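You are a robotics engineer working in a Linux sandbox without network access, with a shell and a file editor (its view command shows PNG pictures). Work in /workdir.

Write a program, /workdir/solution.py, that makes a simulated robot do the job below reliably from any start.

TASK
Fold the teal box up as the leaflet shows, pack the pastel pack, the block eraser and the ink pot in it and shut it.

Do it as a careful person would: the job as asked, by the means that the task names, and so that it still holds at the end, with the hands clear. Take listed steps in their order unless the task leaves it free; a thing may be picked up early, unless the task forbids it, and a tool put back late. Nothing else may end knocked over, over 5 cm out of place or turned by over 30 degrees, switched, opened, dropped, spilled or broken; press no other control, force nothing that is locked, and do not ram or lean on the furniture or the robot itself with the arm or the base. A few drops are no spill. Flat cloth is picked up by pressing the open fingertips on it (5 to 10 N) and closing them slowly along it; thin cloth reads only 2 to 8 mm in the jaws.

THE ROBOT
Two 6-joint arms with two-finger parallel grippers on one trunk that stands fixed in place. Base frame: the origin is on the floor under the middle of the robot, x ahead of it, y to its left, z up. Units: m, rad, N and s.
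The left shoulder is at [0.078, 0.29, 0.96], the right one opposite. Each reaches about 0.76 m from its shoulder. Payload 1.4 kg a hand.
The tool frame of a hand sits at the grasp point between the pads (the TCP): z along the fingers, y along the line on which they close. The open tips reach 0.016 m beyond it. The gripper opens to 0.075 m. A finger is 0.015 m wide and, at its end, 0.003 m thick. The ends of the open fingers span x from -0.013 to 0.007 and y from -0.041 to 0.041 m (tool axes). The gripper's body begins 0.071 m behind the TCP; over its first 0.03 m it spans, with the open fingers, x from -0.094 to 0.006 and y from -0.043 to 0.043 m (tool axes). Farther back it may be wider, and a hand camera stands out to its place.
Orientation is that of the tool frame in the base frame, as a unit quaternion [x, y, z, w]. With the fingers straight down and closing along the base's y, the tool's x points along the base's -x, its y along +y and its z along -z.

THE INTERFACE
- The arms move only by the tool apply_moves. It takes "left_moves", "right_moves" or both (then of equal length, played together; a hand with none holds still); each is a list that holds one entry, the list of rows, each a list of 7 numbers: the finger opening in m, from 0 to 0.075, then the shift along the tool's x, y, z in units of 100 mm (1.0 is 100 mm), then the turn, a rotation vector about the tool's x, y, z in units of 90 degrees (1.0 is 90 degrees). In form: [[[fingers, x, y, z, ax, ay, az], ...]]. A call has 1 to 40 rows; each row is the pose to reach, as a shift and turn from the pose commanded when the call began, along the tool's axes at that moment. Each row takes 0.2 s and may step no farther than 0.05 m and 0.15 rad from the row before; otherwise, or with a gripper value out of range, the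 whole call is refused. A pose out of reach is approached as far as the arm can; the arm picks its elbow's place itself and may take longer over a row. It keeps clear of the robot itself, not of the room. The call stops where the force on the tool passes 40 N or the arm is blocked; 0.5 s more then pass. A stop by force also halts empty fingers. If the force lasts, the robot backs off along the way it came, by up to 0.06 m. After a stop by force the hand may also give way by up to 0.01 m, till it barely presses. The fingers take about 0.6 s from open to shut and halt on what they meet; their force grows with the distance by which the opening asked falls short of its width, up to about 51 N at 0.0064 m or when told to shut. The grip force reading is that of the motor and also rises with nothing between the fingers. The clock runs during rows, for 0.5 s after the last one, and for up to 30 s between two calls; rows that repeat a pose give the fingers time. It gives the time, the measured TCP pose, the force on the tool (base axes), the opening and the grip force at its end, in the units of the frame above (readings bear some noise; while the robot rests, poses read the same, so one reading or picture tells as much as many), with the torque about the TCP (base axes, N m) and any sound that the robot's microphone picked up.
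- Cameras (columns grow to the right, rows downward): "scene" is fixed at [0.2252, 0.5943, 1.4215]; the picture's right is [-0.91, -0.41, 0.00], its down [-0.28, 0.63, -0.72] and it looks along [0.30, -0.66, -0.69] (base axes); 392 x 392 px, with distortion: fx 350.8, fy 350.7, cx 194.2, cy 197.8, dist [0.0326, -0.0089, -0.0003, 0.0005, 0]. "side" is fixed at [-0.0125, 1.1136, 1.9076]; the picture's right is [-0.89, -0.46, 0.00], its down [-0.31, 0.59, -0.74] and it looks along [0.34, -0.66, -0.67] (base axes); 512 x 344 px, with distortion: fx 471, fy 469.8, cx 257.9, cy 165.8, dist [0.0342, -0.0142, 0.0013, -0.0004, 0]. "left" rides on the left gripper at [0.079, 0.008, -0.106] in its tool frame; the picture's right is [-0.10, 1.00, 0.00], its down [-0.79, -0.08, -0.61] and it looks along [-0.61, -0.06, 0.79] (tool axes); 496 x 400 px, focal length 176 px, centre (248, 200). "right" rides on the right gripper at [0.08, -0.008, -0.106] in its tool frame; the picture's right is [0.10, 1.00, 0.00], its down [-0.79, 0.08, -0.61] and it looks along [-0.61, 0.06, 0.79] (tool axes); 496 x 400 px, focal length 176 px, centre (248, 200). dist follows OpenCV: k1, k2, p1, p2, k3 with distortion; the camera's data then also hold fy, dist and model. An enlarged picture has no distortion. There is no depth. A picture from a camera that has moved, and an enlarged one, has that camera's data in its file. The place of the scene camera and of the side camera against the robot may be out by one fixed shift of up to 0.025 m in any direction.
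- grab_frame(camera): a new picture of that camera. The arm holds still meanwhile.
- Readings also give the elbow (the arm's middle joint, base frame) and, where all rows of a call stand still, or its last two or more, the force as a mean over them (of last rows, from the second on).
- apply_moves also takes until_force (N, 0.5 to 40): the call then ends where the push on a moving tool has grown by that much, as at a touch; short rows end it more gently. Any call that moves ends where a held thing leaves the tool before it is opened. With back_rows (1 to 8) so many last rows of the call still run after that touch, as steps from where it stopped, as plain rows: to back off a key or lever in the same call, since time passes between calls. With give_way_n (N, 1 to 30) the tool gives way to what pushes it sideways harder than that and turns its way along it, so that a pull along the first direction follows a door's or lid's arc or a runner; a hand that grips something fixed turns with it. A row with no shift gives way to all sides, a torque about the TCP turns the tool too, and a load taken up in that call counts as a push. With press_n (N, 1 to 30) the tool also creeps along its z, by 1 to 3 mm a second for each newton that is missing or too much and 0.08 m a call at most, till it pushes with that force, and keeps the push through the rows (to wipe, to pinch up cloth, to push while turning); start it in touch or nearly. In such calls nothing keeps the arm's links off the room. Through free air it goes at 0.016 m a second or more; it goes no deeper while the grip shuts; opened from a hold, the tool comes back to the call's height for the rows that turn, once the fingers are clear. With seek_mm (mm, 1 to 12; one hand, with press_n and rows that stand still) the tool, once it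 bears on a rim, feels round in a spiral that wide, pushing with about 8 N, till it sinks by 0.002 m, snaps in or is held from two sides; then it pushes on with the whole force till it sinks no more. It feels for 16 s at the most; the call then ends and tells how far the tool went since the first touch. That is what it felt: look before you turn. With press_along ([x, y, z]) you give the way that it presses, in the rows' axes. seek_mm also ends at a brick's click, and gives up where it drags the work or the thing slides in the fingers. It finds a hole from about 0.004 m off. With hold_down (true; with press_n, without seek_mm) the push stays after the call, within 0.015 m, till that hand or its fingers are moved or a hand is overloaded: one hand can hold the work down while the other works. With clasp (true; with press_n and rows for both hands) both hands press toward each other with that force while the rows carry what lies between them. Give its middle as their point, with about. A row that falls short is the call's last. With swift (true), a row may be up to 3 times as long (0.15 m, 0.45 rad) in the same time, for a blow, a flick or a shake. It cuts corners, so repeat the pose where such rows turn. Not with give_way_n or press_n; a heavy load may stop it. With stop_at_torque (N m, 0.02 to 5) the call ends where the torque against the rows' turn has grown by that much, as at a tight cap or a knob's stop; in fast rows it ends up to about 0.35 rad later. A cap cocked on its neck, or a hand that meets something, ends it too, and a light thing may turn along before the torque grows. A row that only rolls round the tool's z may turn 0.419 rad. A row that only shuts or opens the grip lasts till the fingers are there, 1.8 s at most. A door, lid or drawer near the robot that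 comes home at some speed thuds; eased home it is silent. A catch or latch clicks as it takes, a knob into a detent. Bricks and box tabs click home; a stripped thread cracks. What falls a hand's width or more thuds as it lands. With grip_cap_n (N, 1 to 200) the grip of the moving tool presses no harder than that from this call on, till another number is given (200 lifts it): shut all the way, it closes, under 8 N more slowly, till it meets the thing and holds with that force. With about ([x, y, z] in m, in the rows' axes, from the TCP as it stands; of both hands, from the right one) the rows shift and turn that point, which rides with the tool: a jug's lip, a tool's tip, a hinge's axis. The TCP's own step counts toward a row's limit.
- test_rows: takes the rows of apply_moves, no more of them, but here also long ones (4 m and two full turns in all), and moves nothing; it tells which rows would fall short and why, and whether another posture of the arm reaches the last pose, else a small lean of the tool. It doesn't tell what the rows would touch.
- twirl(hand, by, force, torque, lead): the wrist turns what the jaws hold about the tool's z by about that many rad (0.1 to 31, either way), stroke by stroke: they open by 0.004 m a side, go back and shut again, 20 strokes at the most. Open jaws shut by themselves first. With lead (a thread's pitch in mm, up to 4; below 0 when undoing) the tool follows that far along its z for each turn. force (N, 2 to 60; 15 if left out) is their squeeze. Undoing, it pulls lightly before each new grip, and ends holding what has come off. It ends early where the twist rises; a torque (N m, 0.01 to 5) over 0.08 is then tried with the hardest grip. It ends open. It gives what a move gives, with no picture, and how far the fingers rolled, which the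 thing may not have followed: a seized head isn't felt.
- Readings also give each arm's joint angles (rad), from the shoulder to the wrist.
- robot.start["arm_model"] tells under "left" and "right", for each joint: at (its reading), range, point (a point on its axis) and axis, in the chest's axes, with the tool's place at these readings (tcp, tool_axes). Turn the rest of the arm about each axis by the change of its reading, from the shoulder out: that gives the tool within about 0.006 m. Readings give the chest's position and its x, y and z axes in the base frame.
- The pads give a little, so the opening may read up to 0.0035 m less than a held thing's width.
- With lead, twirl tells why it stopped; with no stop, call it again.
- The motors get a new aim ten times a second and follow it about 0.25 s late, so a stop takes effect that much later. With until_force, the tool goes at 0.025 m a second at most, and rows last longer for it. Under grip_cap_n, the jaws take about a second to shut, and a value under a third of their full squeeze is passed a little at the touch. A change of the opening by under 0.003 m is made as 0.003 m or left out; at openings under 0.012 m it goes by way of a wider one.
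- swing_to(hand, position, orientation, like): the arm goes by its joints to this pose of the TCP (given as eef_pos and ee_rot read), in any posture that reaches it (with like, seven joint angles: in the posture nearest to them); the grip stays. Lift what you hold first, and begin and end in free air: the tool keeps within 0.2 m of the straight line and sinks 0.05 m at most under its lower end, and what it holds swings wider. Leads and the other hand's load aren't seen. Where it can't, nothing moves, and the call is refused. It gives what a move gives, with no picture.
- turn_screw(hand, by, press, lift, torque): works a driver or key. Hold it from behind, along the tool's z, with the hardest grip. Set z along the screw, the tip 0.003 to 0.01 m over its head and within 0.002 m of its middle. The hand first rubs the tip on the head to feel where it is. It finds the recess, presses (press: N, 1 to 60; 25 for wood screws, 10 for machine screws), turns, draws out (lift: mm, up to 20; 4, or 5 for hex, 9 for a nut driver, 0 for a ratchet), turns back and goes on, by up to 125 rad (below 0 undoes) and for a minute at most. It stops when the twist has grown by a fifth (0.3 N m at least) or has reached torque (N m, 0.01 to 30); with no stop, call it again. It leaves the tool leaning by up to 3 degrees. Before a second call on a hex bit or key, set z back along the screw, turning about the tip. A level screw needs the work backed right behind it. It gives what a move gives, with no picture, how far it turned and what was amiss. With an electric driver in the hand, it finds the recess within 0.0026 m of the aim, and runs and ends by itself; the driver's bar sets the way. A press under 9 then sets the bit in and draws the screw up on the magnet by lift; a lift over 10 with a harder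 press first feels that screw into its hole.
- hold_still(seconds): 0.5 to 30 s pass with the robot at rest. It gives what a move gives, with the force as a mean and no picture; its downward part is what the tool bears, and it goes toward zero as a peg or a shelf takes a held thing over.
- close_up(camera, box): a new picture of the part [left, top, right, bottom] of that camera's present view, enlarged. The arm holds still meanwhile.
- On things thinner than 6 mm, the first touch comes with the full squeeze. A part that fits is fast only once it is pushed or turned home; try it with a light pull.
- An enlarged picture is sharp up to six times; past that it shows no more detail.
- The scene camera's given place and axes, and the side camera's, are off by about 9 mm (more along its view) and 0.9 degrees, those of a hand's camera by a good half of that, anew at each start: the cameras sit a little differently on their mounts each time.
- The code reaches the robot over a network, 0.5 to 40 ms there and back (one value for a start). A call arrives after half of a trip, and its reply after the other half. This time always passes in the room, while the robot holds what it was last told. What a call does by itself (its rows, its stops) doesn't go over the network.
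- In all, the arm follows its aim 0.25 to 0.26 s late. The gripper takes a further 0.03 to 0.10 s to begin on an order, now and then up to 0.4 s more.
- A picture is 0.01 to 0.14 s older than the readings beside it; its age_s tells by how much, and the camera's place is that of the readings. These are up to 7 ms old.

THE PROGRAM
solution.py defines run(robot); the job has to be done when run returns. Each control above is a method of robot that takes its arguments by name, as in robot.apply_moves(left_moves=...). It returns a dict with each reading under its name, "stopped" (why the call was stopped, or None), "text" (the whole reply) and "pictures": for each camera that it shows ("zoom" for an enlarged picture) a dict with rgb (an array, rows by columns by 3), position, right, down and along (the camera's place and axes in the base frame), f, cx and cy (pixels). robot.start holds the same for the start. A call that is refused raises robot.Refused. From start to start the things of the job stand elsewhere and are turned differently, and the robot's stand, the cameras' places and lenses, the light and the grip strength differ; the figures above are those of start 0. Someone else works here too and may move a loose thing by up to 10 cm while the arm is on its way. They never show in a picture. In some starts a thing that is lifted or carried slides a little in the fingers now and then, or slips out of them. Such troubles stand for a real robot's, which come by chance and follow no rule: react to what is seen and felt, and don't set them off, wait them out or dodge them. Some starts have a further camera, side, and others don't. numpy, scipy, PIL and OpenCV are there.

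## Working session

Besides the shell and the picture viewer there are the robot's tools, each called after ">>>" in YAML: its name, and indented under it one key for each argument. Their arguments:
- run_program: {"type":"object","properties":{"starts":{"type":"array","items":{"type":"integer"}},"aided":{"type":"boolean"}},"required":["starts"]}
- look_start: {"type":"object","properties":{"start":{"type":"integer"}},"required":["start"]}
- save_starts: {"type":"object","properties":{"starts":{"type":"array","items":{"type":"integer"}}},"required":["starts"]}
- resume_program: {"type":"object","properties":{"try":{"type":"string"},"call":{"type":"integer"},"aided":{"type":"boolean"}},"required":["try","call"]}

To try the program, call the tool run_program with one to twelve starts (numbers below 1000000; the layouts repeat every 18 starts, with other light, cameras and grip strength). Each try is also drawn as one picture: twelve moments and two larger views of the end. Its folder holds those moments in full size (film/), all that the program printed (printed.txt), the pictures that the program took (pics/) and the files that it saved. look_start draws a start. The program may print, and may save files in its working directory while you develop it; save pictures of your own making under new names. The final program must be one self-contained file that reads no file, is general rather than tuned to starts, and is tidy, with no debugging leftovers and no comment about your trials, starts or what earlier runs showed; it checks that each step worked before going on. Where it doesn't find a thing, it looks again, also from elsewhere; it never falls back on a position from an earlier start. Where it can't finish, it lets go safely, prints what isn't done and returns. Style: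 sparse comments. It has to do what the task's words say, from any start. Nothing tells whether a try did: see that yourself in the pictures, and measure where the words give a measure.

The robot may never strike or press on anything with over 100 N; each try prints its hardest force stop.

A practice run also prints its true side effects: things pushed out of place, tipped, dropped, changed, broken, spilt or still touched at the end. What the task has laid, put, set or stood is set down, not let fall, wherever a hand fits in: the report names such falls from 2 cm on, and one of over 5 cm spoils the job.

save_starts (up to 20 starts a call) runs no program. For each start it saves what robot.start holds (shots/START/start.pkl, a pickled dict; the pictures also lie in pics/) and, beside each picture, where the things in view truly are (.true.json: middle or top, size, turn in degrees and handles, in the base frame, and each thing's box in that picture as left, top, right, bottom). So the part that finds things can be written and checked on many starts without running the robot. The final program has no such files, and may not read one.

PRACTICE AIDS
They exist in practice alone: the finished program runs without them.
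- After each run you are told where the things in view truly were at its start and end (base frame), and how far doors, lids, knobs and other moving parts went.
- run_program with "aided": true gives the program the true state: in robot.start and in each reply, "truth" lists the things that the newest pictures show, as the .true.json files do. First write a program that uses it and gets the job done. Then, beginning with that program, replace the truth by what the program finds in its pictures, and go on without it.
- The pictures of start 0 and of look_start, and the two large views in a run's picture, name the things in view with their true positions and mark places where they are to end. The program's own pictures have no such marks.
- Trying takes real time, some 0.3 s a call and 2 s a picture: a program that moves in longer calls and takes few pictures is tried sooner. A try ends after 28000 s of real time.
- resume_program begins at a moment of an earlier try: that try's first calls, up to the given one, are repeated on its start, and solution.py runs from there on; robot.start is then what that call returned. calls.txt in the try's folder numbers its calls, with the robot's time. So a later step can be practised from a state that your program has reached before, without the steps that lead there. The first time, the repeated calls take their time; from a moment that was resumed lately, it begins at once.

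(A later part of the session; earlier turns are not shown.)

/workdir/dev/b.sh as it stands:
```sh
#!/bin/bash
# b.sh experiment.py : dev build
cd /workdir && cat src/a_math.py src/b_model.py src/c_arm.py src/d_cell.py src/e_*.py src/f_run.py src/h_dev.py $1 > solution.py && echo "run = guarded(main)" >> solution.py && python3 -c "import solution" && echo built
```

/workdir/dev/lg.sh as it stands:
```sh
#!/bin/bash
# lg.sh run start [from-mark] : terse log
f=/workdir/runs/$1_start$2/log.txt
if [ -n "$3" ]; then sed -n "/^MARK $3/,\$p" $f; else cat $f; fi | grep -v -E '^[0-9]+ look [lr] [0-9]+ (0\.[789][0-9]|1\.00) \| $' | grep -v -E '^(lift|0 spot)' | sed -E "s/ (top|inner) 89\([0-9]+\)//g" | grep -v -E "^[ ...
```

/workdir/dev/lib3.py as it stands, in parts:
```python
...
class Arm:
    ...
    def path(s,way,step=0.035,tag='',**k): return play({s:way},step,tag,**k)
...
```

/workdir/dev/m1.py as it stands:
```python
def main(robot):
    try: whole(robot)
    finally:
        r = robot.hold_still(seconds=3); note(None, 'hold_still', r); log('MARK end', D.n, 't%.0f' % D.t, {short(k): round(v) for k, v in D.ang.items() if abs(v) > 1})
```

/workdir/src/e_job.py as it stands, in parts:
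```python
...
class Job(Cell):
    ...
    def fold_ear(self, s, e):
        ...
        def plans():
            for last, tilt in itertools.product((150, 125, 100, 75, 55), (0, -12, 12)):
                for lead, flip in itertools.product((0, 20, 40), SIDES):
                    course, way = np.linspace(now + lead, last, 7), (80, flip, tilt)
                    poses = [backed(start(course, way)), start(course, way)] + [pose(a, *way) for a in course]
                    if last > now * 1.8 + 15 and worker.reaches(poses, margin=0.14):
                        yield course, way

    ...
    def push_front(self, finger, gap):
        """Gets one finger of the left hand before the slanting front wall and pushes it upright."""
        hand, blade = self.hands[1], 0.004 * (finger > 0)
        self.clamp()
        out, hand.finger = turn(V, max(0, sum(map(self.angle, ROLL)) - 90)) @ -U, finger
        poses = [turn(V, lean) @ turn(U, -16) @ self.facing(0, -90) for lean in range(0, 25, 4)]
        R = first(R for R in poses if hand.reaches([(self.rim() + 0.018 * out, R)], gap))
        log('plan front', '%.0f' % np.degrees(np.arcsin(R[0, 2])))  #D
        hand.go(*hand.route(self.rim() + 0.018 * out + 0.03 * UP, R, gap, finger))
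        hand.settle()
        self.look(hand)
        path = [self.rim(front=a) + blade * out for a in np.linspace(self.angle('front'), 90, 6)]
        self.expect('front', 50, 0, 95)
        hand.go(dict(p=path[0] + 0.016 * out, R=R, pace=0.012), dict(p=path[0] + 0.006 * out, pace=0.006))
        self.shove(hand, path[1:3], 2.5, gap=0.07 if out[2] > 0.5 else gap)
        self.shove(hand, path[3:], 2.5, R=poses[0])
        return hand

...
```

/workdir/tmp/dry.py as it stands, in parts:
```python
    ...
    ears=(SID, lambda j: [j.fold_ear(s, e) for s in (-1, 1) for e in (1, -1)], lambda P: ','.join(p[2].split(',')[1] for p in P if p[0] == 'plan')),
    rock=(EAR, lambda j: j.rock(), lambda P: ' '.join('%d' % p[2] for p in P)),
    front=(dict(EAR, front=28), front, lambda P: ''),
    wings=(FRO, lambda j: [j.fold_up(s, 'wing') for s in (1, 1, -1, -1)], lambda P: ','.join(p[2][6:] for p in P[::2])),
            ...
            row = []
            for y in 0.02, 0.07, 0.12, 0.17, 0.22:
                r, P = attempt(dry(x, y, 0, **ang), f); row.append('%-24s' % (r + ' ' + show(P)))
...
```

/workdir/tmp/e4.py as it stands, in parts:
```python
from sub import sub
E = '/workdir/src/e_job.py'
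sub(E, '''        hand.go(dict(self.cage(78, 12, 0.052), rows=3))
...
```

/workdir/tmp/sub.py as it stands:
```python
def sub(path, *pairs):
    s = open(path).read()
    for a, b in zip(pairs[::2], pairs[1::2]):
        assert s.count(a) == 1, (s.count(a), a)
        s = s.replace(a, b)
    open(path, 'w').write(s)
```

```bash
cd /workdir; W=170 dev/lg.sh 063 22 06 | head -42; echo ======; W=170 dev/lg.sh 063 30 01 | head -40
```

```text
MARK 06 153 t341 {'LFE': 86, 'LS': 77, 'LBE': 83, 'RS': 78, 'RFE': 86, 'RBE': 85}
berth 420,120 0.0 gain 0.140
161 carried l@61,121,27 e1,0,-1 f0,1,1 g2 | box 0.423 0.110 -1 t0 LS 75
plan rock (-1, 8) 62.0 0
173 rocked r@-79,-103,54 e-21,1,-5 f9,3,-6 g2 | box 0.359 0.112 2 t54
177 look r 217 0.81 | box 0.423 0.113 0 t0 LFE 85 RS 80 RFE 84
plan rock (-1, 8) 62.0 0
187 rocked r@-80,-104,54 e-22,1,-5 f11,4,-9 g2 | box 0.357 0.111 3 t55
191 look r 228 0.81 | box 0.426 0.114 1 t0 RS 81
plan rock (-1, 0) 62.0 0
198 rocked r@-60,-103,64 e-2,1,5 f5,2,-4 g2 | box 0.376 0.114 4 t46 front 10 RS 84
202 look r 210 0.84 RS 82(79) | box 0.428 0.126 4 t0 front -0 RS 79
berth 420,120 0.0 gain 0.025
209 carried l@0,93,25 e-2,-2,-1 f0,0,0 g2 | box 0.419 0.112 0 t0
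plan rock (-1, 8) 62.0 0
223 rocked r@-79,-104,49 e-21,1,-9 f8,2,-4 g2 | box 0.354 0.112 2 t57
227 look r 214 0.81 | box 0.417 0.112 0 t0 front 1 RS 80
plan rock (-1, 8) 62.0 0
239 rocked r@-82,-111,44 e-24,-6,-15 f8,3,-3 g2 | box 0.349 0.104 4 t54 RS 81 back -1
243 look r 217 0.81 | box 0.415 0.119 1 t0 back -0
plan rock (-1, 8) 62.0 0
253 rocked r@-83,-111,47 e-25,-7,-12 f9,3,-5 g2 | box 0.347 0.108 4 t54
257 look r 219 0.84 RBE 88(85) | box 0.416 0.125 2 t0 LFE 83 front -0 RS 80
plan rock (-1, 0) 62.0 0
261 look r 206 0.87 LS 79(76) RBE 88(85) | 
264 rocked r@-69,-98,58 e-11,6,0 f7,2,-4 g2 | box 0.353 0.130 9 t52 RS 85
268 look r 214 0.90 RBE 88(85) | box 0.417 0.133 4 t0 RS 80
berth 420,120 0.0 gain 0.021
275 carried l@9,86,26 e-2,-1,-1 f0,0,0 g2 | box 0.420 0.113 0 t0 LS 77
plan rock (-1, 8) 62.0 0
287 rocked r@-73,-106,60 e-15,-2,1 f11,4,-9 g2 | box 0.355 0.109 7 t54 front 1 RS 85
291 look r 216 0.79 | box 0.424 0.116 1 t0 RS 80
plan rock (-1, 8) 62.0 0
303 rocked r@-78,-99,58 e-20,5,-1 f11,4,-8 g2 | box 0.353 0.118 8 t53 RS 84
307 look r 216 0.82 | box 0.426 0.123 3 t0 RS 81
plan rock (-1, 0) 62.0 0
311 look r 210 0.85 LS 80(77) RS 83(81) | 
314 rocked r@-60,-105,63 e-2,-1,5 f5,2,-4 g2 | box 0.378 0.119 6 t44 front 12 RS 83
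318 look r 195 0.80 RS 79(75) | box 0.430 0.132 5 t0 front 0 RS 75
MARK end 321 t687 {'LFE': 83, 'LS': 77, 'LBE': 82, 'RS': 75, 'RFE': 84, 'RBE': 85}
======
MARK 01 72 t144 {'LBE': -1, 'LS': 80, 'RS': 80, 'LFE': -1}
berth 410,110 201.0 gain 0.097
76 look l 150 0.97 LS 83(80) | 
79 carried l@64,-148,27 e1,1,-2 f0,0,2 g2 | box 0.417 0.111 -159 t0 RS 82
81 look l 170 0.82 RS 85(81) | 
swing 405,90/210 405,50/225 388,50/240 371,60/255 356,70/270 345,60/285 335,50/300 324,60/315 320,80/330 320,100/345 320,110
84 look l 151 0.89 RS 85(81) | 
90 carried l@13,-114,33 e1,1,3 f0,0,-2 g2 | box 0.331 0.115 0 t2 LS 97 RS 80 LFE 0 front 2 top 1
92 look l 170 0.87 | box 0.331 0.113 0 t0 LS 80
MARK 02 92 t183 {'LS': 80, 'RS': 80, 'top': 1}
95 look l 198 0.92 RS 83(79) | inner 1
96 hold l@-13,47,-1 e-3,2,-4 f0,0,-18 g0 | 
plan right back ear 0,150 (80, 1, 0)
   >> 106 stopped in row 29 (right hand): the held thing left the tool; the commanded pose is now the measured one
107 rolled r@33,-89,21 e-2,2,-3 f0,-1,1 g5 | RBE 146
111 look r 283 0.70 | RBE 84 RS 73
MARK 03 111 t220 {'LS': 80, 'RBE': 84, 'RS': 73, 'top': 1, 'inner': 1}
plan right front ear 0,55 (80, 1, 0)
113 look r 153 0.77 LS 83(80) | 
115 rolled r@-81,-79,28 e0,-3,-1 f0,1,0 g4 | RS 81 RFE 51
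119 look r 202 0.91 LS 84(80) | RS 80 RFE 25
119 !! fold in the right front ear: no hand reaches  | 
132 hold l@-14,48,0 e-4,3,-3 f0,0,-20 g0 | 
132 !! fold in the right front ear: no hand reaches  | 
140 look l 190 0.84 RS 82(80) RBE 81(84) | 
141 hold l@-16,47,-1 e-6,2,-4 f0,1,-18 g0 | 
141 !! fold in the right front ear: no hand reaches  | 
145 look l 321 0.87 | box 0.331 0.115 0 t0 front 1
150 hold l@-15,47,0 e-5,2,-3 f0,0,-19 g0 | 
150 !! fold in the right front ear: no hand reaches  | 
159 hold l@-13,48,0 e-3,3,-3 f0,0,-18 g0 | 
159 !! fold in the right front ear: no hand reaches  | 
168 hold l@-13,46,-1 e-3,1,-4 f0,0,-18 g0 | 
168 !! fold in the right front ear: no hand reaches  | 
176 look l 197 0.87 RS 82(80) RBE 81(84) | 
177 hold l@-13,48,0 e-3,3,-3 f0,0,-18 g0 | 
177 !! fold in the right front ear: no hand reaches  | 
186 hold l@-13,47,0 e-3,2,-3 f0,0,-18 g0 | 
186 !! fold in the right front ear: no hand reaches  | 
194 look l 193 0.85 RS 82(80) RBE 81(84) | 
```

```bash
cd /workdir && grep -h -B2 -A1 rocked runs/063_start{18,25,32,33,34,35,19,20,27,26}/log.txt | grep -E 'rocked|plan rock' | paste - - | cut -c1-150; python3 - <<'EOF'
import sys; sys.path.insert(0,'tmp')
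from sub import sub
sub('src/e_job.py', "(150, 125, 100, 75, 55), (0, -12, 12))", "(150, 125, 100, 75, 55), (0, -12, 12, -24, 24))", "for lean in range(0, 25, 4)]", "for lean in range(0, 37, 4)]")
EOF
dev/b.sh dev/m1.py; cd tmp; sed -i 's/for y in 0.02, 0.07, 0.12, 0.17, 0.22:/for y in 0.06, 0.11, 0.16:/' dry.py; sed -i "s/lambda P: ' '.join('%d' % p\[2\] for p in P))/lambda P: ' '.join(str(p[1:]) for p in P))/; s/front, lambda P: '')/front, lambda P: ' '.join(p[1] for p in P))/" dry.py; python3 dry.py "(0.29,0.305,0.32,0.335)" ears front rock;  python3 dry.py "(0.42,0.44,0.46,0.48)" rock
```

```text
plan rock (1, 8) 62.0 0.06	156 rocked l@-9,98,49 e-13,-8,-10 f2,1,0 g2 | box 0.351 0.103 -6 t32 LS 79 top 1 front 31
plan rock (1, 8) 62.0 0.06	178 rocked l@-5,98,54 e-10,-8,-5 f5,0,-3 g2 | box 0.365 0.109 -5 t38 LS 78 front 38
plan rock (1, 8) 62.0 0.06	190 rocked l@-4,100,53 e-9,-6,-5 f5,0,-3 g2 | box 0.371 0.109 -8 t42 LS 78 front 42
plan rock (1, 8) 62.0 0.06	211 rocked l@-1,99,55 e-6,-7,-3 f3,0,-2 g2 | box 0.383 0.107 0 t53 front 52
plan rock (1, 8) 62.0 0.06	166 rocked l@-3,98,54 e-8,-8,-5 f3,1,-1 g2 | box 0.380 0.102 0 t46 inner 1 top 1 front 46
plan rock (1, 8) 62.0 0.06	176 rocked l@-8,95,49 e-12,-11,-10 f0,2,3 g2 | box 0.369 0.141 -9 t32 inner 1 top 1 LS 79 front 32
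plan rock (-1, 8) 62.0 0.03	199 rocked r@-33,-99,61 e-7,7,2 f3,0,-1 g2 | box 0.374 0.160 -2 t60 front 60
plan rock (-1, 8) 62.0 0.03	243 rocked r@-33,-95,62 e-6,12,4 f3,0,-2 g2 | box 0.338 0.096 1 t50 front 50 top 1 inner 1 RS 75
plan rock (-1, 8) 62.0 0.06	159 rocked r@-1,-99,58 e-5,6,-1 f2,0,0 g2 | box 0.387 0.111 0 t60 front 59 top 1 inner 1
plan rock (-1, 8) 62.0 0.03	163 rocked r@-34,-101,56 e-7,5,-3 f2,0,0 g2 | box 0.376 0.113 -2 t59 front 58 top 1 inner 1 RS 75
plan rock (-1, 8) 62.0 0.03	164 rocked r@-31,-97,61 e-4,9,2 f2,0,-1 g2 | box 0.379 0.127 2 t60 front 60
plan rock (1, 8) 62.0 0.06	176 rocked l@-8,99,49 e-13,-7,-9 f4,1,-1 g2 | box 0.375 0.097 -9 t33 LS 79 inner 1 top 1 front 32
plan rock (1, 8) 62.0 0.06	196 rocked l@-5,100,52 e-9,-5,-7 f4,0,-2 g2 | box 0.385 0.099 -6 t40 LS 80 front 39
plan rock (1, 8) 62.0 0.06	208 rocked l@-1,103,55 e-5,-3,-3 f2,0,-1 g2 | box 0.410 0.096 -6 t57 front 56
plan rock (-1, 8) 62.0 0.03	169 rocked r@-30,-96,60 e-3,9,2 f1,-1,0 g2 | box 0.379 0.114 1 t61 RS 80 front 60 top 1 inner 1
plan rock (1, 8) 62.0 0.06	189 rocked l@1,96,58 e-4,-9,-1 f1,2,1 g2 | box 0.388 0.102 -1 t57 LS 76 front 57
built
== ears
0.29 7/2 150,55,125,75        9/2 150,55,125,75        11/3 150,55,100,75      
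0.305 9/3 150,55,125,75        11/2 150,55,125,100      13/6 150,55,100,100     
0.32 8/3 150,55,125,75        14/2 150,55,125,100      14/6 150,55,100,100     
0.335 11/6 150,125,125,75      16/8 150,125,125,100     15/7 150,125,100,125    
== front
0.29 X                        X                        X                       
0.305 0/2 -31 -12              1/2 -31 -12              5/2 -31 -12             
0.32 12/2 -19 -12             13/2 -19 -12             15/2 -19 -12            
0.335 15/2 -12 -12             17/3 -12 -12             26/3 -12 -12            
== rock
0.29 X                        X                        X                       
0.305 X                        X                        X                       
0.32 99/9 ((1, 8), np.float64(62.0), 0.09) 99/12 ((-1, 8), np.float64(62.0), 0.09) 99/12 ((-1, 8), np.float64(62.0), 0.09)
0.335 99/24 ((1, 8), np.float64(62.0), 0.09) 99/24 ((1, 8), np.float64(62.0), 0.09) 99/27 ((-1, 8), np.float64(62.0), 0.09)
== rock
0.42 99/17 ((1, 8), np.float64(62.0), 0) 99/19 ((-1, 8), np.float64(62.0), 0) 99/23 ((-1, 8), np.float64(62.0), 0)
0.44 99/37 ((1, 8), np.float64(62.0), 0) 99/37 ((1, 8), np.float64(62.0), 0) 99/36 ((1, 8), np.float64(62.0), 0)
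0.46 99/57 ((1, 8), np.float64(62.0), 0) 99/57 ((1, 8), np.float64(62.0), 0) 99/56 ((1, 8), np.float64(62.0), 0)
0.48 99/77 ((1, 8), np.float64(62.0), 0) 99/77 ((1, 8), np.float64(62.0), 0) 99/76 ((1, 8), np.float64(62.0), 0)
```

```bash
cd /workdir && ls && wc -l src/*.py && cat dev/b.sh dev/m1.py dev/lg.sh dev/x9.py
```

```text
dev
pics
runs
shots
solution.py
src
start0
tmp
   70 src/a_math.py
  264 src/b_model.py
  304 src/c_arm.py
  298 src/d_cell.py
  858 src/e_job.py
   18 src/f_run.py
   80 src/h_dev.py
 1892 total
#!/bin/bash
# b.sh experiment.py : dev build
cd /workdir && cat src/a_math.py src/b_model.py src/c_arm.py src/d_cell.py src/e_*.py src/f_run.py src/h_dev.py $1 > solution.py && echo "run = guarded(main)" >> solution.py && python3 -c "import solution" && echo built
def main(robot):
    try: whole(robot)
    finally:
        r = robot.hold_still(seconds=3); note(None, 'hold_still', r); log('MARK end', D.n, 't%.0f' % D.t, {short(k): round(v) for k, v in D.ang.items() if abs(v) > 1})
#!/bin/bash
# lg.sh run start [from-mark] : terse log
f=/workdir/runs/$1_start$2/log.txt
if [ -n "$3" ]; then sed -n "/^MARK $3/,\$p" $f; else cat $f; fi | grep -v -E '^[0-9]+ look [lr] [0-9]+ (0\.[789][0-9]|1\.00) \| $' | grep -v -E '^(lift|0 spot)' | sed -E "s/ (top|inner) 89\([0-9]+\)//g" | grep -v -E "^[0-9]+ look [lr] [0-9]+ (0\.[789][0-9]|1\.00)( [LR]BE [0-9]+\([0-9]+\))* \| $" | cut -c1-${W:-190}
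STATES = ['055_start0/state_12.pkl', '055_start7/state_12.pkl', '055_start15/state_12.pkl', '055_start8/state_01.pkl']
def main(robot):
    j = load(Job, robot, *STATES)
    reversed_ = j.ahead < 0
    for i, (what, done, step) in enumerate(j.steps()):
        if 'pack' in what: continue
        j.achieve(what, done, step, tries=2 if 'shut' not in what else 1)
        mark(j, '%02d' % i)
        if reversed_ and 'turn' in what: return
    j.let_go()
    j.call('hold_still', seconds=20)
    mark(j, 'end')
```

```bash
cd /workdir && sed -n 1,520p src/e_job.py
```

```text
# ---------------------------------------------------------------- the job

ROLL = ['front', 'top', 'inner']
# The middle of the crease, the panel's width, and how far to bend it so that it stays about upright.
PANELS = dict(side=(0, 0.1015, 0.0435, 131), wing=(0.162, 0.097, 0.0345, 150))


def first(plans):
    for plan in plans:
        return plan
    raise Trouble('no hand reaches')


def outward(step, low, high):
    return sorted(range(low, high + 1, step), key=abs)


def reared(degrees):
    """Tips the flat blank about its front edge."""
    R, edge = turn(V, -degrees), -0.157 * U
    return frame(R, edge - R @ edge)


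class Hinge:
    """Places round a crease, by angle from the flat panel and radius."""

    def __init__(self, pivot, axis, out):
        self.pivot, self.axis, self.out = pivot, axis, out

    def radial(self, angle):
        return turn(self.axis, angle) @ self.out

    def at(self, angle, radius):
        return self.pivot + radius * self.radial(angle)

    def polar(self, p):
        arm = p - self.pivot
        return wrap(bearing(arm @ self.out, arm @ self.radial(90)) - 90) + 90, norm(np.cross(arm, self.axis))


class Job(Cell):

    def begin(self):
        """Finds the fingertips, the blank and what lies round it; looks from other places if need be."""
        views = {hand: View(self.robot.start['pictures'][hand.name]) for hand in self.hands.values()}
        unchecked, found = list(views), False
        for place in None, (0.35, 0.17), (0.3, 0.24), (0.4, 0.14):
            for hand in views if place else ():
                self.anchor(hand, hand.overhead(place[0], hand.side * place[1]))
            views = {hand: self.picture(hand.name) for hand in views} if place else views
            unchecked = [hand for hand in unchecked if not self.calibrate(hand, views[hand])]
            found = any(self.search(hand, view) for hand, view in views.items())
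            if found and not unchecked:
                break
        if not found:
            raise Trouble('the blank was not found')
        fit = self.fit(self.hands[-1], views[self.hands[-1]])
        if fit['share'] > 0.5:
            self.accept(fit)
        self.chart(views)
        for hand, thing in itertools.product(views, self.things):
            self.spot(hand, views[hand], thing)
        for hand in views:
            self.anchor(hand, hand.parked())

    def let_go(self):
        """Sets down what a hand holds and takes both hands away."""
        for hand in sorted(self.hands.values(), key=lambda hand: norm(hand.push)):
            if hand.adrift:
                with suppress(Trouble):
                    self.anchor(hand, hand.q)
            if hand.grip is not None and hand.opening > 0.024:
                with suppress(Trouble):
                    hand.go(*hand.toward(hand.goal[0] * [1, 1, 0] + 0.004 * UP, 0.006), until_force=12)
            if norm(hand.aim - hand.parked()) > 0.3:
                self.withdraw(hand, hand.opening + 0.01, 0.03)
                hand.park()

    def survey(self):
        """Finds the box anew from high above."""
        self.let_go()
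        for name in self.leeway.keys() - self.unsure.keys():
            self.expect(name, self.angle(name), max(0, self.angle(name) - 25), self.angle(name) + 10)
        for s, x, y in (1, 0.3, 0.15), (-1, 0.32, -0.05), (1, 0.4, 0.2):
            hand = self.hands[s]
            hand.go(dict(q=hand.overhead(x, y), gap=0.075))
            found = self.search(hand, self.picture(hand.name))
            hand.park()
            if found:
                return
        raise Trouble('the box was not found')

    def achieve(self, what, done, step, tries=10):
        """Repeats a step until the box shows that it worked."""
        self.setbacks, lost = 0, False
        for self.attempt in range(tries + 1):
            try:
                if lost:
                    self.survey()
                lost = False
                if done():
                    return
                if self.attempt < tries:
                    step()
            except (Trouble, np.linalg.LinAlgError) as trouble:
                print(f'Setback while trying to {what}: {trouble}.')
                say('!! %s: %s' % (what, trouble))  #D
                self.setbacks, lost = self.setbacks + 1, True
        raise Trouble('could not ' + what)

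    def angle(self, name):
        return self.angles.get(name, 0)

    @property
    def ahead(self):
        """1 where the lid points away from the robot, else -1."""
        return 1 if np.cos(self.state[3]) > 0 else -1

    @property
    def middle(self):
        """Where along a side to work: at its middle, unless that is too near the robot."""
        return self.ahead * np.clip(0.31 - self.state[0], 0, 0.035)

    def facing(self, pitch=0, yaw=0):
        """Fingers down and square to the box, then rolled by yaw and tipped away from the robot by pitch."""
        return turn(V, -pitch * self.ahead) @ turn(UP, yaw + 90 * (1 - self.ahead)) @ DOWN

    def hold(self, hand, spot, away, push, yaw=0, pitches=outward(5, -15, 45)):
        """Presses the box down at a spot with shut fingertips, leaning out of the other hand's way."""
        if norm(hand.push - push) < 1 and norm(hand.at - spot) < 0.015:
            return
        self.hands[-hand.side].park()
        hand.finger = 0
        options = (turn(np.cross(UP, away), 22) @ self.facing(pitch, yaw) for pitch in pitches)
        R = first(R for R in options if hand.reaches([(spot + 0.025 * UP, R), (spot, R)], margin=0.2))
        hand.go(*hand.route(spot + 0.025 * UP, R, 0))
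        hand.settle(0.003)
        self.look(hand)
        hand.go(dict(p=spot, R=R, pace=0.012), dict(push=push * UP), dict(push=push))
        say('hold', hand)  #D
        if norm(hand.at - spot) > 0.02:
            raise Trouble('the box gave way under the hand')

    def pry(self, hand, hinge, thrust):
        """Bears on a flat panel's edge and lifts it by friction, a few degrees at a time."""
        (angle, edge), force = hinge.polar(hand.at), 3
        to = angle
        for _ in range(12):
            to, before, e = max(to, angle + 11), angle, hinge.radial(angle + 3)
            hand.go(dict(p=hinge.at(to, edge), push=force * np.cross(hinge.axis, e) - thrust * e, rows=3))
            angle, radius = hinge.polar(hand.at)
            D.trace.append('%.0f/%.0f/%.0f' % (angle, (radius - edge) * 1e3, D.ang.get(D.name, 0)))  #D
            if abs(radius - edge) > 0.005 or angle > 42:
                return
            force += 1.2 * (angle < before + 4)

    def sweep(self, hand, hinge, radius, course, force):
        """Leads a fingertip round a hinge through these angles, against a panel's face."""
        for to in course:
            for _ in range(4):
                bias, start = hand.catch_up(), hinge.polar(hand.goal[0])[0]
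                hand.go(*(dict(p=hinge.at(a, radius), bias=bias, push=force * np.cross(hinge.axis, hinge.radial(a)))
                          for a in np.linspace(start, to, int(abs(to - start) / 4) + 2)[1:]))
                if hinge.polar(hand.at)[0] > to - (2 if to == course[-1] else 7):
                    break

    def fold_up(self, s, part):
        """Lifts a flat side or wing by its edge; once it stands off the table, gets under it and bends it well over."""
        name, out = SIDES[s] + part, s * V
        worker, holder = self.hands[s * self.ahead], self.hands[-s * self.ahead]
        (u, v, width, last), now = PANELS[part], self.angle(name)
        u = u or self.middle
        hinge, radius = Hinge(vec(u, s * v, HALF), s * U, out), width - 0.0105
        thrust = 11.5 if now >= 7 else 15.5 + self.attempt % 4
        if part == 'wing' and name in self.deepest and now > 60:
            last = min(self.deepest[name] + 6 + max(0, 0.6 * last - now), last + 18)
        self.hold(holder, vec(u, -s * 0.045, 2 * HALF), -out, (thrust - 6.5) * out - 21 * UP)
        worker.finger = worker.side
        places = [hinge.at(*place) for place in ((0, 0.06), (45, 0.085), (150, 0.035), (90, 0.06))]
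        options = (turn(hinge.axis, -10 if now < 7 else -20) @ self.facing(pitch, worker.side * np.clip(pitch, -5, 5))
                   for pitch in outward(3, -15, 48))
        R = first(R for R in options if worker.reaches([(p, R) for p in places], 0.04, 0.2))
        log('lift', name, 'pitch %.0f' % np.degrees(np.arcsin(R[0, 2])))  #D
        if now < 7:
            edge = hinge.at(0, width) - HALF * UP
            worker.go(*worker.route(edge + 0.01 * out + 0.02 * UP, R, 0.04, worker.side))
            worker.settle()
            self.look(worker)
            self.expect(name, 12, 0, 110)
            worker.go(dict(p=edge + 0.008 * out, R=R, pace=0.01), dict(push=-5 * UP, rows=2),
                      dict(p=edge - 0.004 * out, pace=0.004), dict(push=-5 * UP - thrust * out, rows=3),
                      dict(push=-thrust * out))
            say('edge', worker); D.name, D.trace = name, []  #D
            self.pry(worker, hinge, thrust)
            log('pry', *D.trace)  #D
            worker.go(dict(push=ZERO), dict(EASE, p=edge + 0.007 * out + 0.055 * UP, pace=0.01))
        else:
            start = max(0, now - 35)
            self.expect(name, 0.6 * last, 0, 115)
            worker.go(*worker.route(hinge.at(0, width + 0.016) + 0.04 * UP, R, 0.04, worker.side),
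                      dict(p=hinge.at(start, width + 0.013), push=-2 * UP * (start == 0), pace=0.015),
                      dict(p=hinge.at(start, radius + 0.003), pace=0.006), dict(push=-2.5 * out))
            self.sweep(worker, hinge, radius, [a for a in (35, 75, 110, last - 6, last) if a > start + 15], 2.5)
            say('over', worker)  #D
            self.deepest[name] = last
            self.call('hold_still', seconds=12)
            worker.go(EASE, dict(p=hinge.at(70, 0.06), pace=0.01))
        self.look(holder)
        if now >= 7 and abs(self.angle(name) - 0.6 * last) > 7:
            self.expect(name, 0.6 * last, 0, 115)
            self.look(worker)

    def grasp(self, name, spot, along, flip, tilt, angles):
        """The pose of fingertips that reach along a panel to a spot on it, one on each face."""
        T = self.blank.frames({**self.angles, **angles})[name]
        y, z = flip * T[:3, 2], T[:3, :3] @ along
        return apply(T, spot), np.c_[np.cross(y, z), y, z] @ turn(V, tilt)

    def straddle(self, hand, pose, gap, depth=0.035):
        """Brings the open fingers over a panel's edge. pose() gives their place from the newest estimate."""
        hand.go(*hand.route(*backed(pose(), depth), gap))
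        hand.settle()
        self.look(hand)
        hand.go(*trail([backed(pose(), depth), pose()], pace=0.012))
        hand.settle()

    def withdraw(self, hand, gap=0.025, depth=0.04):
        hand.go(*hand.release(gap), *hand.toward(backed(hand.goal, depth)[0], 0.015), grip_cap_n=200)

    def carry(self, hand, s, u, places, angles=None):
        """Takes the box by a side and slides it through places: x, y, yaw, and how far it rears up on its front edge."""
        name = SIDES[s] + 'side'

        def pose(flip, tilt):
            return self.grasp(name, vec(u, s * 0.127, 0), -s * V, flip, tilt, angles or {})

        def course(p, R):
            for x, y, yaw, rear in places:
                T = np.linalg.inv(self.box()) @ self.box(vec(x, y, self.state[2] + 0.002, np.radians(yaw))) @ reared(rear)
                yield apply(T, p), T[:3, :3] @ R

        self.hands[-hand.side].park()
        hand.finger = 0
        way = first((flip, tilt) for tilt in outward(6, -36, 30) for flip in SIDES if hand.reaches(
            [backed(pose(flip, tilt)), pose(flip, tilt), *course(*pose(flip, tilt))], margin=0.11))
        self.straddle(hand, lambda: pose(*way), 0.04)
        hand.go(dict(gap=0.003, grip=0, rows=5))
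        if hand.opening < 0.001:
            raise Trouble(f'the {name} was missed')
        p, R, _ = hand.place(hand.q, 0)
        hand.go(*trail(course(p, R), pace=0.015))
        hand.settle()
        say('carried', hand)  #D
        T = self.box() @ frame(*hand.place(hand.q, 0)[1::-1]) @ np.linalg.inv(frame(R, p))
        self.state[[0, 1, 3]] = *T[:2, 3], np.radians(bearing(*T[:2, 0]))
        self.unsettle(0.005, 2)
        if name in self.leeway:
            self.expect(name, self.angle(name), 55, 100)
        self.withdraw(hand)
        self.look(hand)

    def finger_room(self, s, part):
        u, v, width, _ = PANELS[part]
        return lattice(u + self.ahead * vec(-0.01, 0.015, 0.04), [s * (v + width + 0.022)], [0])

    def choose_place(self, x, y, yaw, front, wanted=None, rear=0):
        """A place near this one where the box and the wanted points have room, and how much worse its present one is.
        The table has to bear the box from front on."""
        cloud = apply(reared(rear), self.blank.cloud(self.angles)[::5])
        cloud = cloud[cloud[:, 2] < 0.06]

        def cost(place):
            T = frame(turn(UP, place[2]), vec(*place[:2], 0))
            lack = max(0, 0.012 - self.room(apply(T, cloud)).min()) + max(0, self.edge - place[0] - front)
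            lack += 0 if wanted is None else max(0, 0.012 - self.room(apply(T, wanted), 0.025).min())
            return abs(place - vec(x, y, yaw)) @ vec(1, 0.3, 0.0025) + 4 * (place[1] - y) ** 2 + 3 * lack

        best = min(lattice(x + np.arange(-5, 10) / 100, np.arange(2, 20) / 100, yaw + vec(0, -6, 6)), key=cost)
        return best, cost(vec(*self.state[:2], yaw + wrap(np.degrees(self.state[3]) - yaw))) - cost(best)

    def berth(self, x, y, front, wanted=None, yaw=None):
        """Slides the box by a side to where the next step goes well."""
        x, yaw = x + (0, 0.008, -0.01)[self.setbacks % 3], yaw or 87 * (1 - self.ahead)
        for _ in range(2):
            place, gain = self.choose_place(x, y, yaw, front, wanted)
            if gain < (0.012 if self.setbacks else 0.02):
                return
            log('berth', mm(place[:2]), place[2], 'gain %.3f' % gain)  #D
            s = self.ahead if self.angle(SIDES[self.ahead] + 'side') > 60 else -self.ahead
            self.carry(self.hands[s * self.ahead], s, self.middle, [(*place, 0)])

    def turn_round(self):
        """Rears the box up on its front edge and swings the lid away from the robot, over the things to be packed."""
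        self.berth(0.41, 0.11, -0.03, yaw=207)
        start, last = np.degrees(self.state[3]) % 360, self.choose_place(0.34, 0.11, 360, -0.03)[0]
        swing = [(*self.choose_place(np.interp(yaw, (225, 265, 320), (0.405, 0.36, last[0])), 0.11, yaw, -0.03, rear=13)[0], 13)
                 for yaw in range(345, int(start) + 10, -15)]
        log('swing', *(mm(p[:2]) + '/%d' % p[2] for p in swing[::-1]), mm(last[:2]))  #D
        places = [(*self.state[:2], start, 5), *swing[::-1], (*last, 11), (*last, 0)]
        self.carry(self.hands[1], 1, 0.04, places, {'left side': 97})

    def fold_ear(self, s, e):
        """One stroke: takes an ear loosely between the fingers and rolls it in."""
        side, name = SIDES[s] + 'side', SIDES[s] + ('front ear' if e < 0 else 'back ear')
        worker, now = self.hands[s * self.ahead], self.angle(name)
        self.hold(self.hands[-s * self.ahead], vec(-0.01, -s * 0.045, 2 * HALF), -s * V, -20 * UP)
        worker.finger = 0

        def pose(angle, slope, flip, tilt):
            depth = 0.126 - 0.004 * (angle - now) / 150
            spot = vec(e * (0.09 if flip * s * e < 0 else 0.097), s * depth, 0)
            return self.grasp(name, spot, -s * V, flip, tilt, {side: slope, name: angle})

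        def start(course, way):
            return pose(now, self.angles[side], *way[1:])[0], pose(course[0], *way)[1]

        def plans():
            for last, tilt in itertools.product((150, 125, 100, 75, 55), (0, -12, 12, -24, 24)):
                for lead, flip in itertools.product((0, 20, 40), SIDES):
                    course, way = np.linspace(now + lead, last, 7), (80, flip, tilt)
                    poses = [backed(start(course, way)), start(course, way)] + [pose(a, *way) for a in course]
                    if last > now * 1.8 + 15 and worker.reaches(poses, margin=0.14):
                        yield course, way

        course, way = first(plans())
        log('plan', name, ints(course[[0, -1]]), way)  #D
        self.straddle(worker, lambda: start(course, way), 0.036)
        self.expect(name, 0.57 * course[-1], 0, 120)
        self.expect(side, 79, 60, 95)
        self.unsettle(0.003, 2)
        worker.go(*trail([pose(course[0], *way)], gap=0.0045, rows=5), *trail((pose(a, *way) for a in course[1:]), pace=0.008))
        say('rolled', worker)  #D
        self.call('hold_still', seconds=8 if course[-1] > 140 else 1)
        back = np.linspace(course[-1], max(course[0], self.angles[name]), 4)[1:]
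        worker.go(*trail((pose(a, *way) for a in back), pace=0.01))
        self.withdraw(worker, 0.02)
        self.look(worker)

    def rock(self):
        """Breaks the front crease: tips the box by a side so that the table bends it."""
        hinge = -0.064 * U

        def pose(s, tilt, angle=0, slide=0):
            p, R = self.grasp(SIDES[s] + 'side', vec(-0.012, s * 0.121, 0), -s * V, -s, tilt, {})
            tip = turn(V, -angle)
            return hinge + tip @ (p - hinge) + (slide * U + 0.003 * UP) * angle / 60, tip @ R

        def plans():
            for last, slide, s, tilt in itertools.product((62, 54, 46), (0, 0.03, 0.06, 0.09), SIDES, (8, 0)):
                hand, course = self.hands[s], np.linspace(0, last, 6)
                hand.finger = 0
                if hand.reaches([backed(pose(s, tilt))] + [pose(s, tilt, a, slide) for a in course], margin=0.14):
                    yield hand, (s, tilt), course, slide

        self.let_go()
        hand, way, course, slide = first(plans())
        log('plan rock', way, course[-1], slide)  #D
        self.straddle(hand, lambda: pose(*way), 0.03)
        hand.go(dict(gap=0.003, grip=0, rows=3))
        stops = trail((pose(*way, a, slide) for a in course), pace=0.01)
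        self.expect('front', 0.45 * course[-1], 0, 60)
        self.unsettle(0.005, 2)
        hand.go(*stops[1:])
        say('rocked', hand)  #D
        self.call('hold_still', seconds=5)
        hand.go(*stops[-2::-1])
        self.withdraw(hand)
        self.look(hand)

    def clamp(self):
        """Holds the box by its right side, which then stands upright as a stop for the front wall."""
        hand, push = self.hands[-1], 2.5 * V - 15 * UP

        def pose(tilt):
            return self.grasp('right side', vec(0.012, -0.121, 0), V, 1, tilt, {'right side': 90})

        if norm(hand.push - push) > 1:
            self.hands[1].park()
            hand.finger = 0
            tilt = first(t for t in (0, -10, -20) if hand.reaches([backed(pose(t)), pose(t)], margin=0.14))
            self.straddle(hand, lambda: pose(tilt), 0.045)
            hand.go(dict(gap=0.003, grip=0, rows=4), dict(push=push))
            self.angles['right side'], self.leeway['right side'] = 90, 6
            self.unsettle(0.003, 1)
            say('clamp', hand)  #D
            if norm(hand.at - hand.goal[0]) > 0.012 or hand.opening < 0.001:
                raise Trouble('the side was missed')

    def shove(self, hand, points, force, slack=0.004, **more):
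        """Leads the working point along a path against a force, and leans harder while it trails."""
        path = np.array([hand.goal[0], *points])
        ways = np.diff(path, axis=0) / (norm(np.diff(path, axis=0))[:, None] + 1e-9)
        bias = hand.catch_up(gain=0.5)
        hand.go(*(dict(p=p, push=force * way, bias=bias, pace=0.008, **more) for p, way in zip(points, ways)))
        for _ in range(3):
            say('  shove', hand) if D.verbose else 0  #D
            if (path[-1] - hand.at) @ ways[-1] < slack:
                return True
            if norm(path[-1] - hand.at) > 0.022:
                raise Trouble('the hand is held back')
            hand.go(dict(bias=hand.catch_up(), push=hand.push + ways[-1]))
        return (path[-1] - hand.at) @ ways[-1] < 2 * slack

    def rim(self, **angles):
        """Where a finger bears on the inner wall's outer face."""
        return apply(self.blank.frames({**self.angles, **angles})['inner'], vec(-0.146, 0.06, -HALF))

    def push_front(self, finger, gap):
        """Gets one finger of the left hand before the slanting front wall and pushes it upright."""
        hand, blade = self.hands[1], 0.004 * (finger > 0)
        self.clamp()
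        out, hand.finger = turn(V, max(0, sum(map(self.angle, ROLL)) - 90)) @ -U, finger
        poses = [turn(V, lean) @ turn(U, -16) @ self.facing(0, -90) for lean in range(0, 37, 4)]
        R = first(R for R in poses if hand.reaches([(self.rim() + 0.018 * out, R)], gap))
        log('plan front', '%.0f' % np.degrees(np.arcsin(R[0, 2])))  #D
        hand.go(*hand.route(self.rim() + 0.018 * out + 0.03 * UP, R, gap, finger))
        hand.settle()
        self.look(hand)
        path = [self.rim(front=a) + blade * out for a in np.linspace(self.angle('front'), 90, 6)]
        self.expect('front', 50, 0, 95)
        hand.go(dict(p=path[0] + 0.016 * out, R=R, pace=0.012), dict(p=path[0] + 0.006 * out, pace=0.006))
        self.shove(hand, path[1:3], 2.5, gap=0.07 if out[2] > 0.5 else gap)
        self.shove(hand, path[3:], 2.5, R=poses[0])
        return hand

    def raise_front(self):
        hand = self.push_front(-1, 0.06)
        self.call('hold_still', seconds=4)
        hand.go(dict(EASE, p=self.rim(front=55), pace=0.01), dict(p=self.rim(front=55) + 0.03 * UP, pace=0.01))
        self.look(hand)

    def roll_front(self):
        """Rolls the inner wall over the ears with the far finger and pinches it shut, low down so that it slides."""
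        hand, done = self.push_front(1, 0), self.angle('top') + self.angle('inner')
        self.expect('top', 50, 0, 60)
        self.expect('inner', 55, 0, 68)
        for top, inner, force, gap in ((15, 10, 6, 0), (45, 8, 5, 0.04), (80, 8, 4, 0.065), (90, 22, 8, 0.06),
                                       (90, 45, 7, 0.036)):
            if top + inner > min(done, 130):
                self.shove(hand, [self.rim(front=90, top=top, inner=inner) - 0.003 * U], force, gap=gap)
                say('roll %d %d' % (top, inner), hand) if D.verbose else 0  #D
        if hand.at[2] > 0.034:
            raise Trouble('the inner wall does not go down')
        hand.go(dict(EASE, p=vec(-0.041, 0.06, 0.012), gap=0.028, pace=0.004, push=-2 * UP))
        for _ in range(3):
            say('low', hand)  #D
            hand.go(dict(EASE, p=vec(-0.047, 0.06, 0.007), gap=0.02, grip=None, pace=0.004),
                    dict(p=vec(-0.056, 0.06, 0.008), gap=0.0094, grip=0, rows=4), dict(rows=4))
            say('pinch', hand)  #D
            if hand.opening < 0.0115:
                break
        self.lock_front(hand, self.hands[-1])

    def lock_front(self, hand, other):
        """One hand keeps the fold shut, the other presses its tabs into the floor."""
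        spot, clicks = vec(-0.061, -0.07, 0.048), self.clicks
        hand.go(dict(push=-3 * UP, rows=4), grip_cap_n=8)
        self.withdraw(other, 0.02, 0.045)
        other.go(dict(p=spot + 0.02 * UP, R=turn(U, 18) @ self.facing(), gap=0, pace=0.02))
        other.settle(0.002)
        other.go(dict(p=spot, pace=0.005), dict(push=-20 * UP), dict(rows=3))
        say('press', other, hand)  #D
        for _ in range(3):
            hand.go(dict(gap=0.014, grip=None, rows=4), dict(gap=0.0094, grip=0, rows=5), grip_cap_n=200)
            say('again', other, hand)  #D
            if self.clicks >= clicks + 2:
                break
        hand.finger = 0
        other.go(EASE, dict(p=spot + 0.03 * UP))
        other.park()
        self.unsettle(0.004, 2)
        self.withdraw(hand, 0.07, 0.09)
        if self.clicks > clicks:
            self.locked()
        self.expect('front', self.angle('front'), 35, 93)
        self.look(hand)
        if self.angle('front') > 83:
            self.locked()

    def locked(self):
        for name in ROLL + [n + part for n in SIDES.values() for part in ('side', 'front ear')]:
            self.angles[name] = 89.3
            self.leeway.pop(name, None)
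            self.unsure.pop(name, None)

    def fold_front(self):
        if self.angle('front') < 20:
            self.berth(0.38, 0.11, -0.105)
            self.rock()
            return
        if self.hands[-1].grip is None:
            self.berth(0.385, 0.11, -0.075)
        if sum(map(self.angle, ROLL)) < 42:
            self.raise_front()
        else:
            self.roll_front()

    def pin_down(self):
        self.hold(self.hands[-1], vec(-0.012, -0.058, 2 * HALF), -V, -20 * UP, 90, (17, 25, 10))

    def raise_back(self):
        """Lifts the lid by its left wing, held so lightly that it turns between the fingers."""
        hand, course = self.hands[1], np.linspace(self.angle('back'), 94, 8)

        def pose(angle, pitch):
            T = self.blank.frames({**self.angles, 'back': angle, 'left wing': 90})['left wing']
            return apply(T, vec(0.165, 0.113, 0)), self.facing(pitch)

        def poses(start, end):
            return [pose(*step) for step in zip(course, np.linspace(start, end, 8))]

        self.pin_down()
        hand.finger = 0
        way = first(way for way in itertools.product((5, 15, 25), (56, 50, 44, 38, 32))
                    if hand.reaches([backed(poses(*way)[0])] + poses(*way), margin=0.14))
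        log('plan back', way)  #D
        self.straddle(hand, lambda: poses(*way)[0], 0.036)
        hand.go(dict(gap=0.003, grip=0, rows=6), grip_cap_n=10)
        self.expect('back', 45, 0, 65)
        self.expect('left wing', 92, 75, 110)
```

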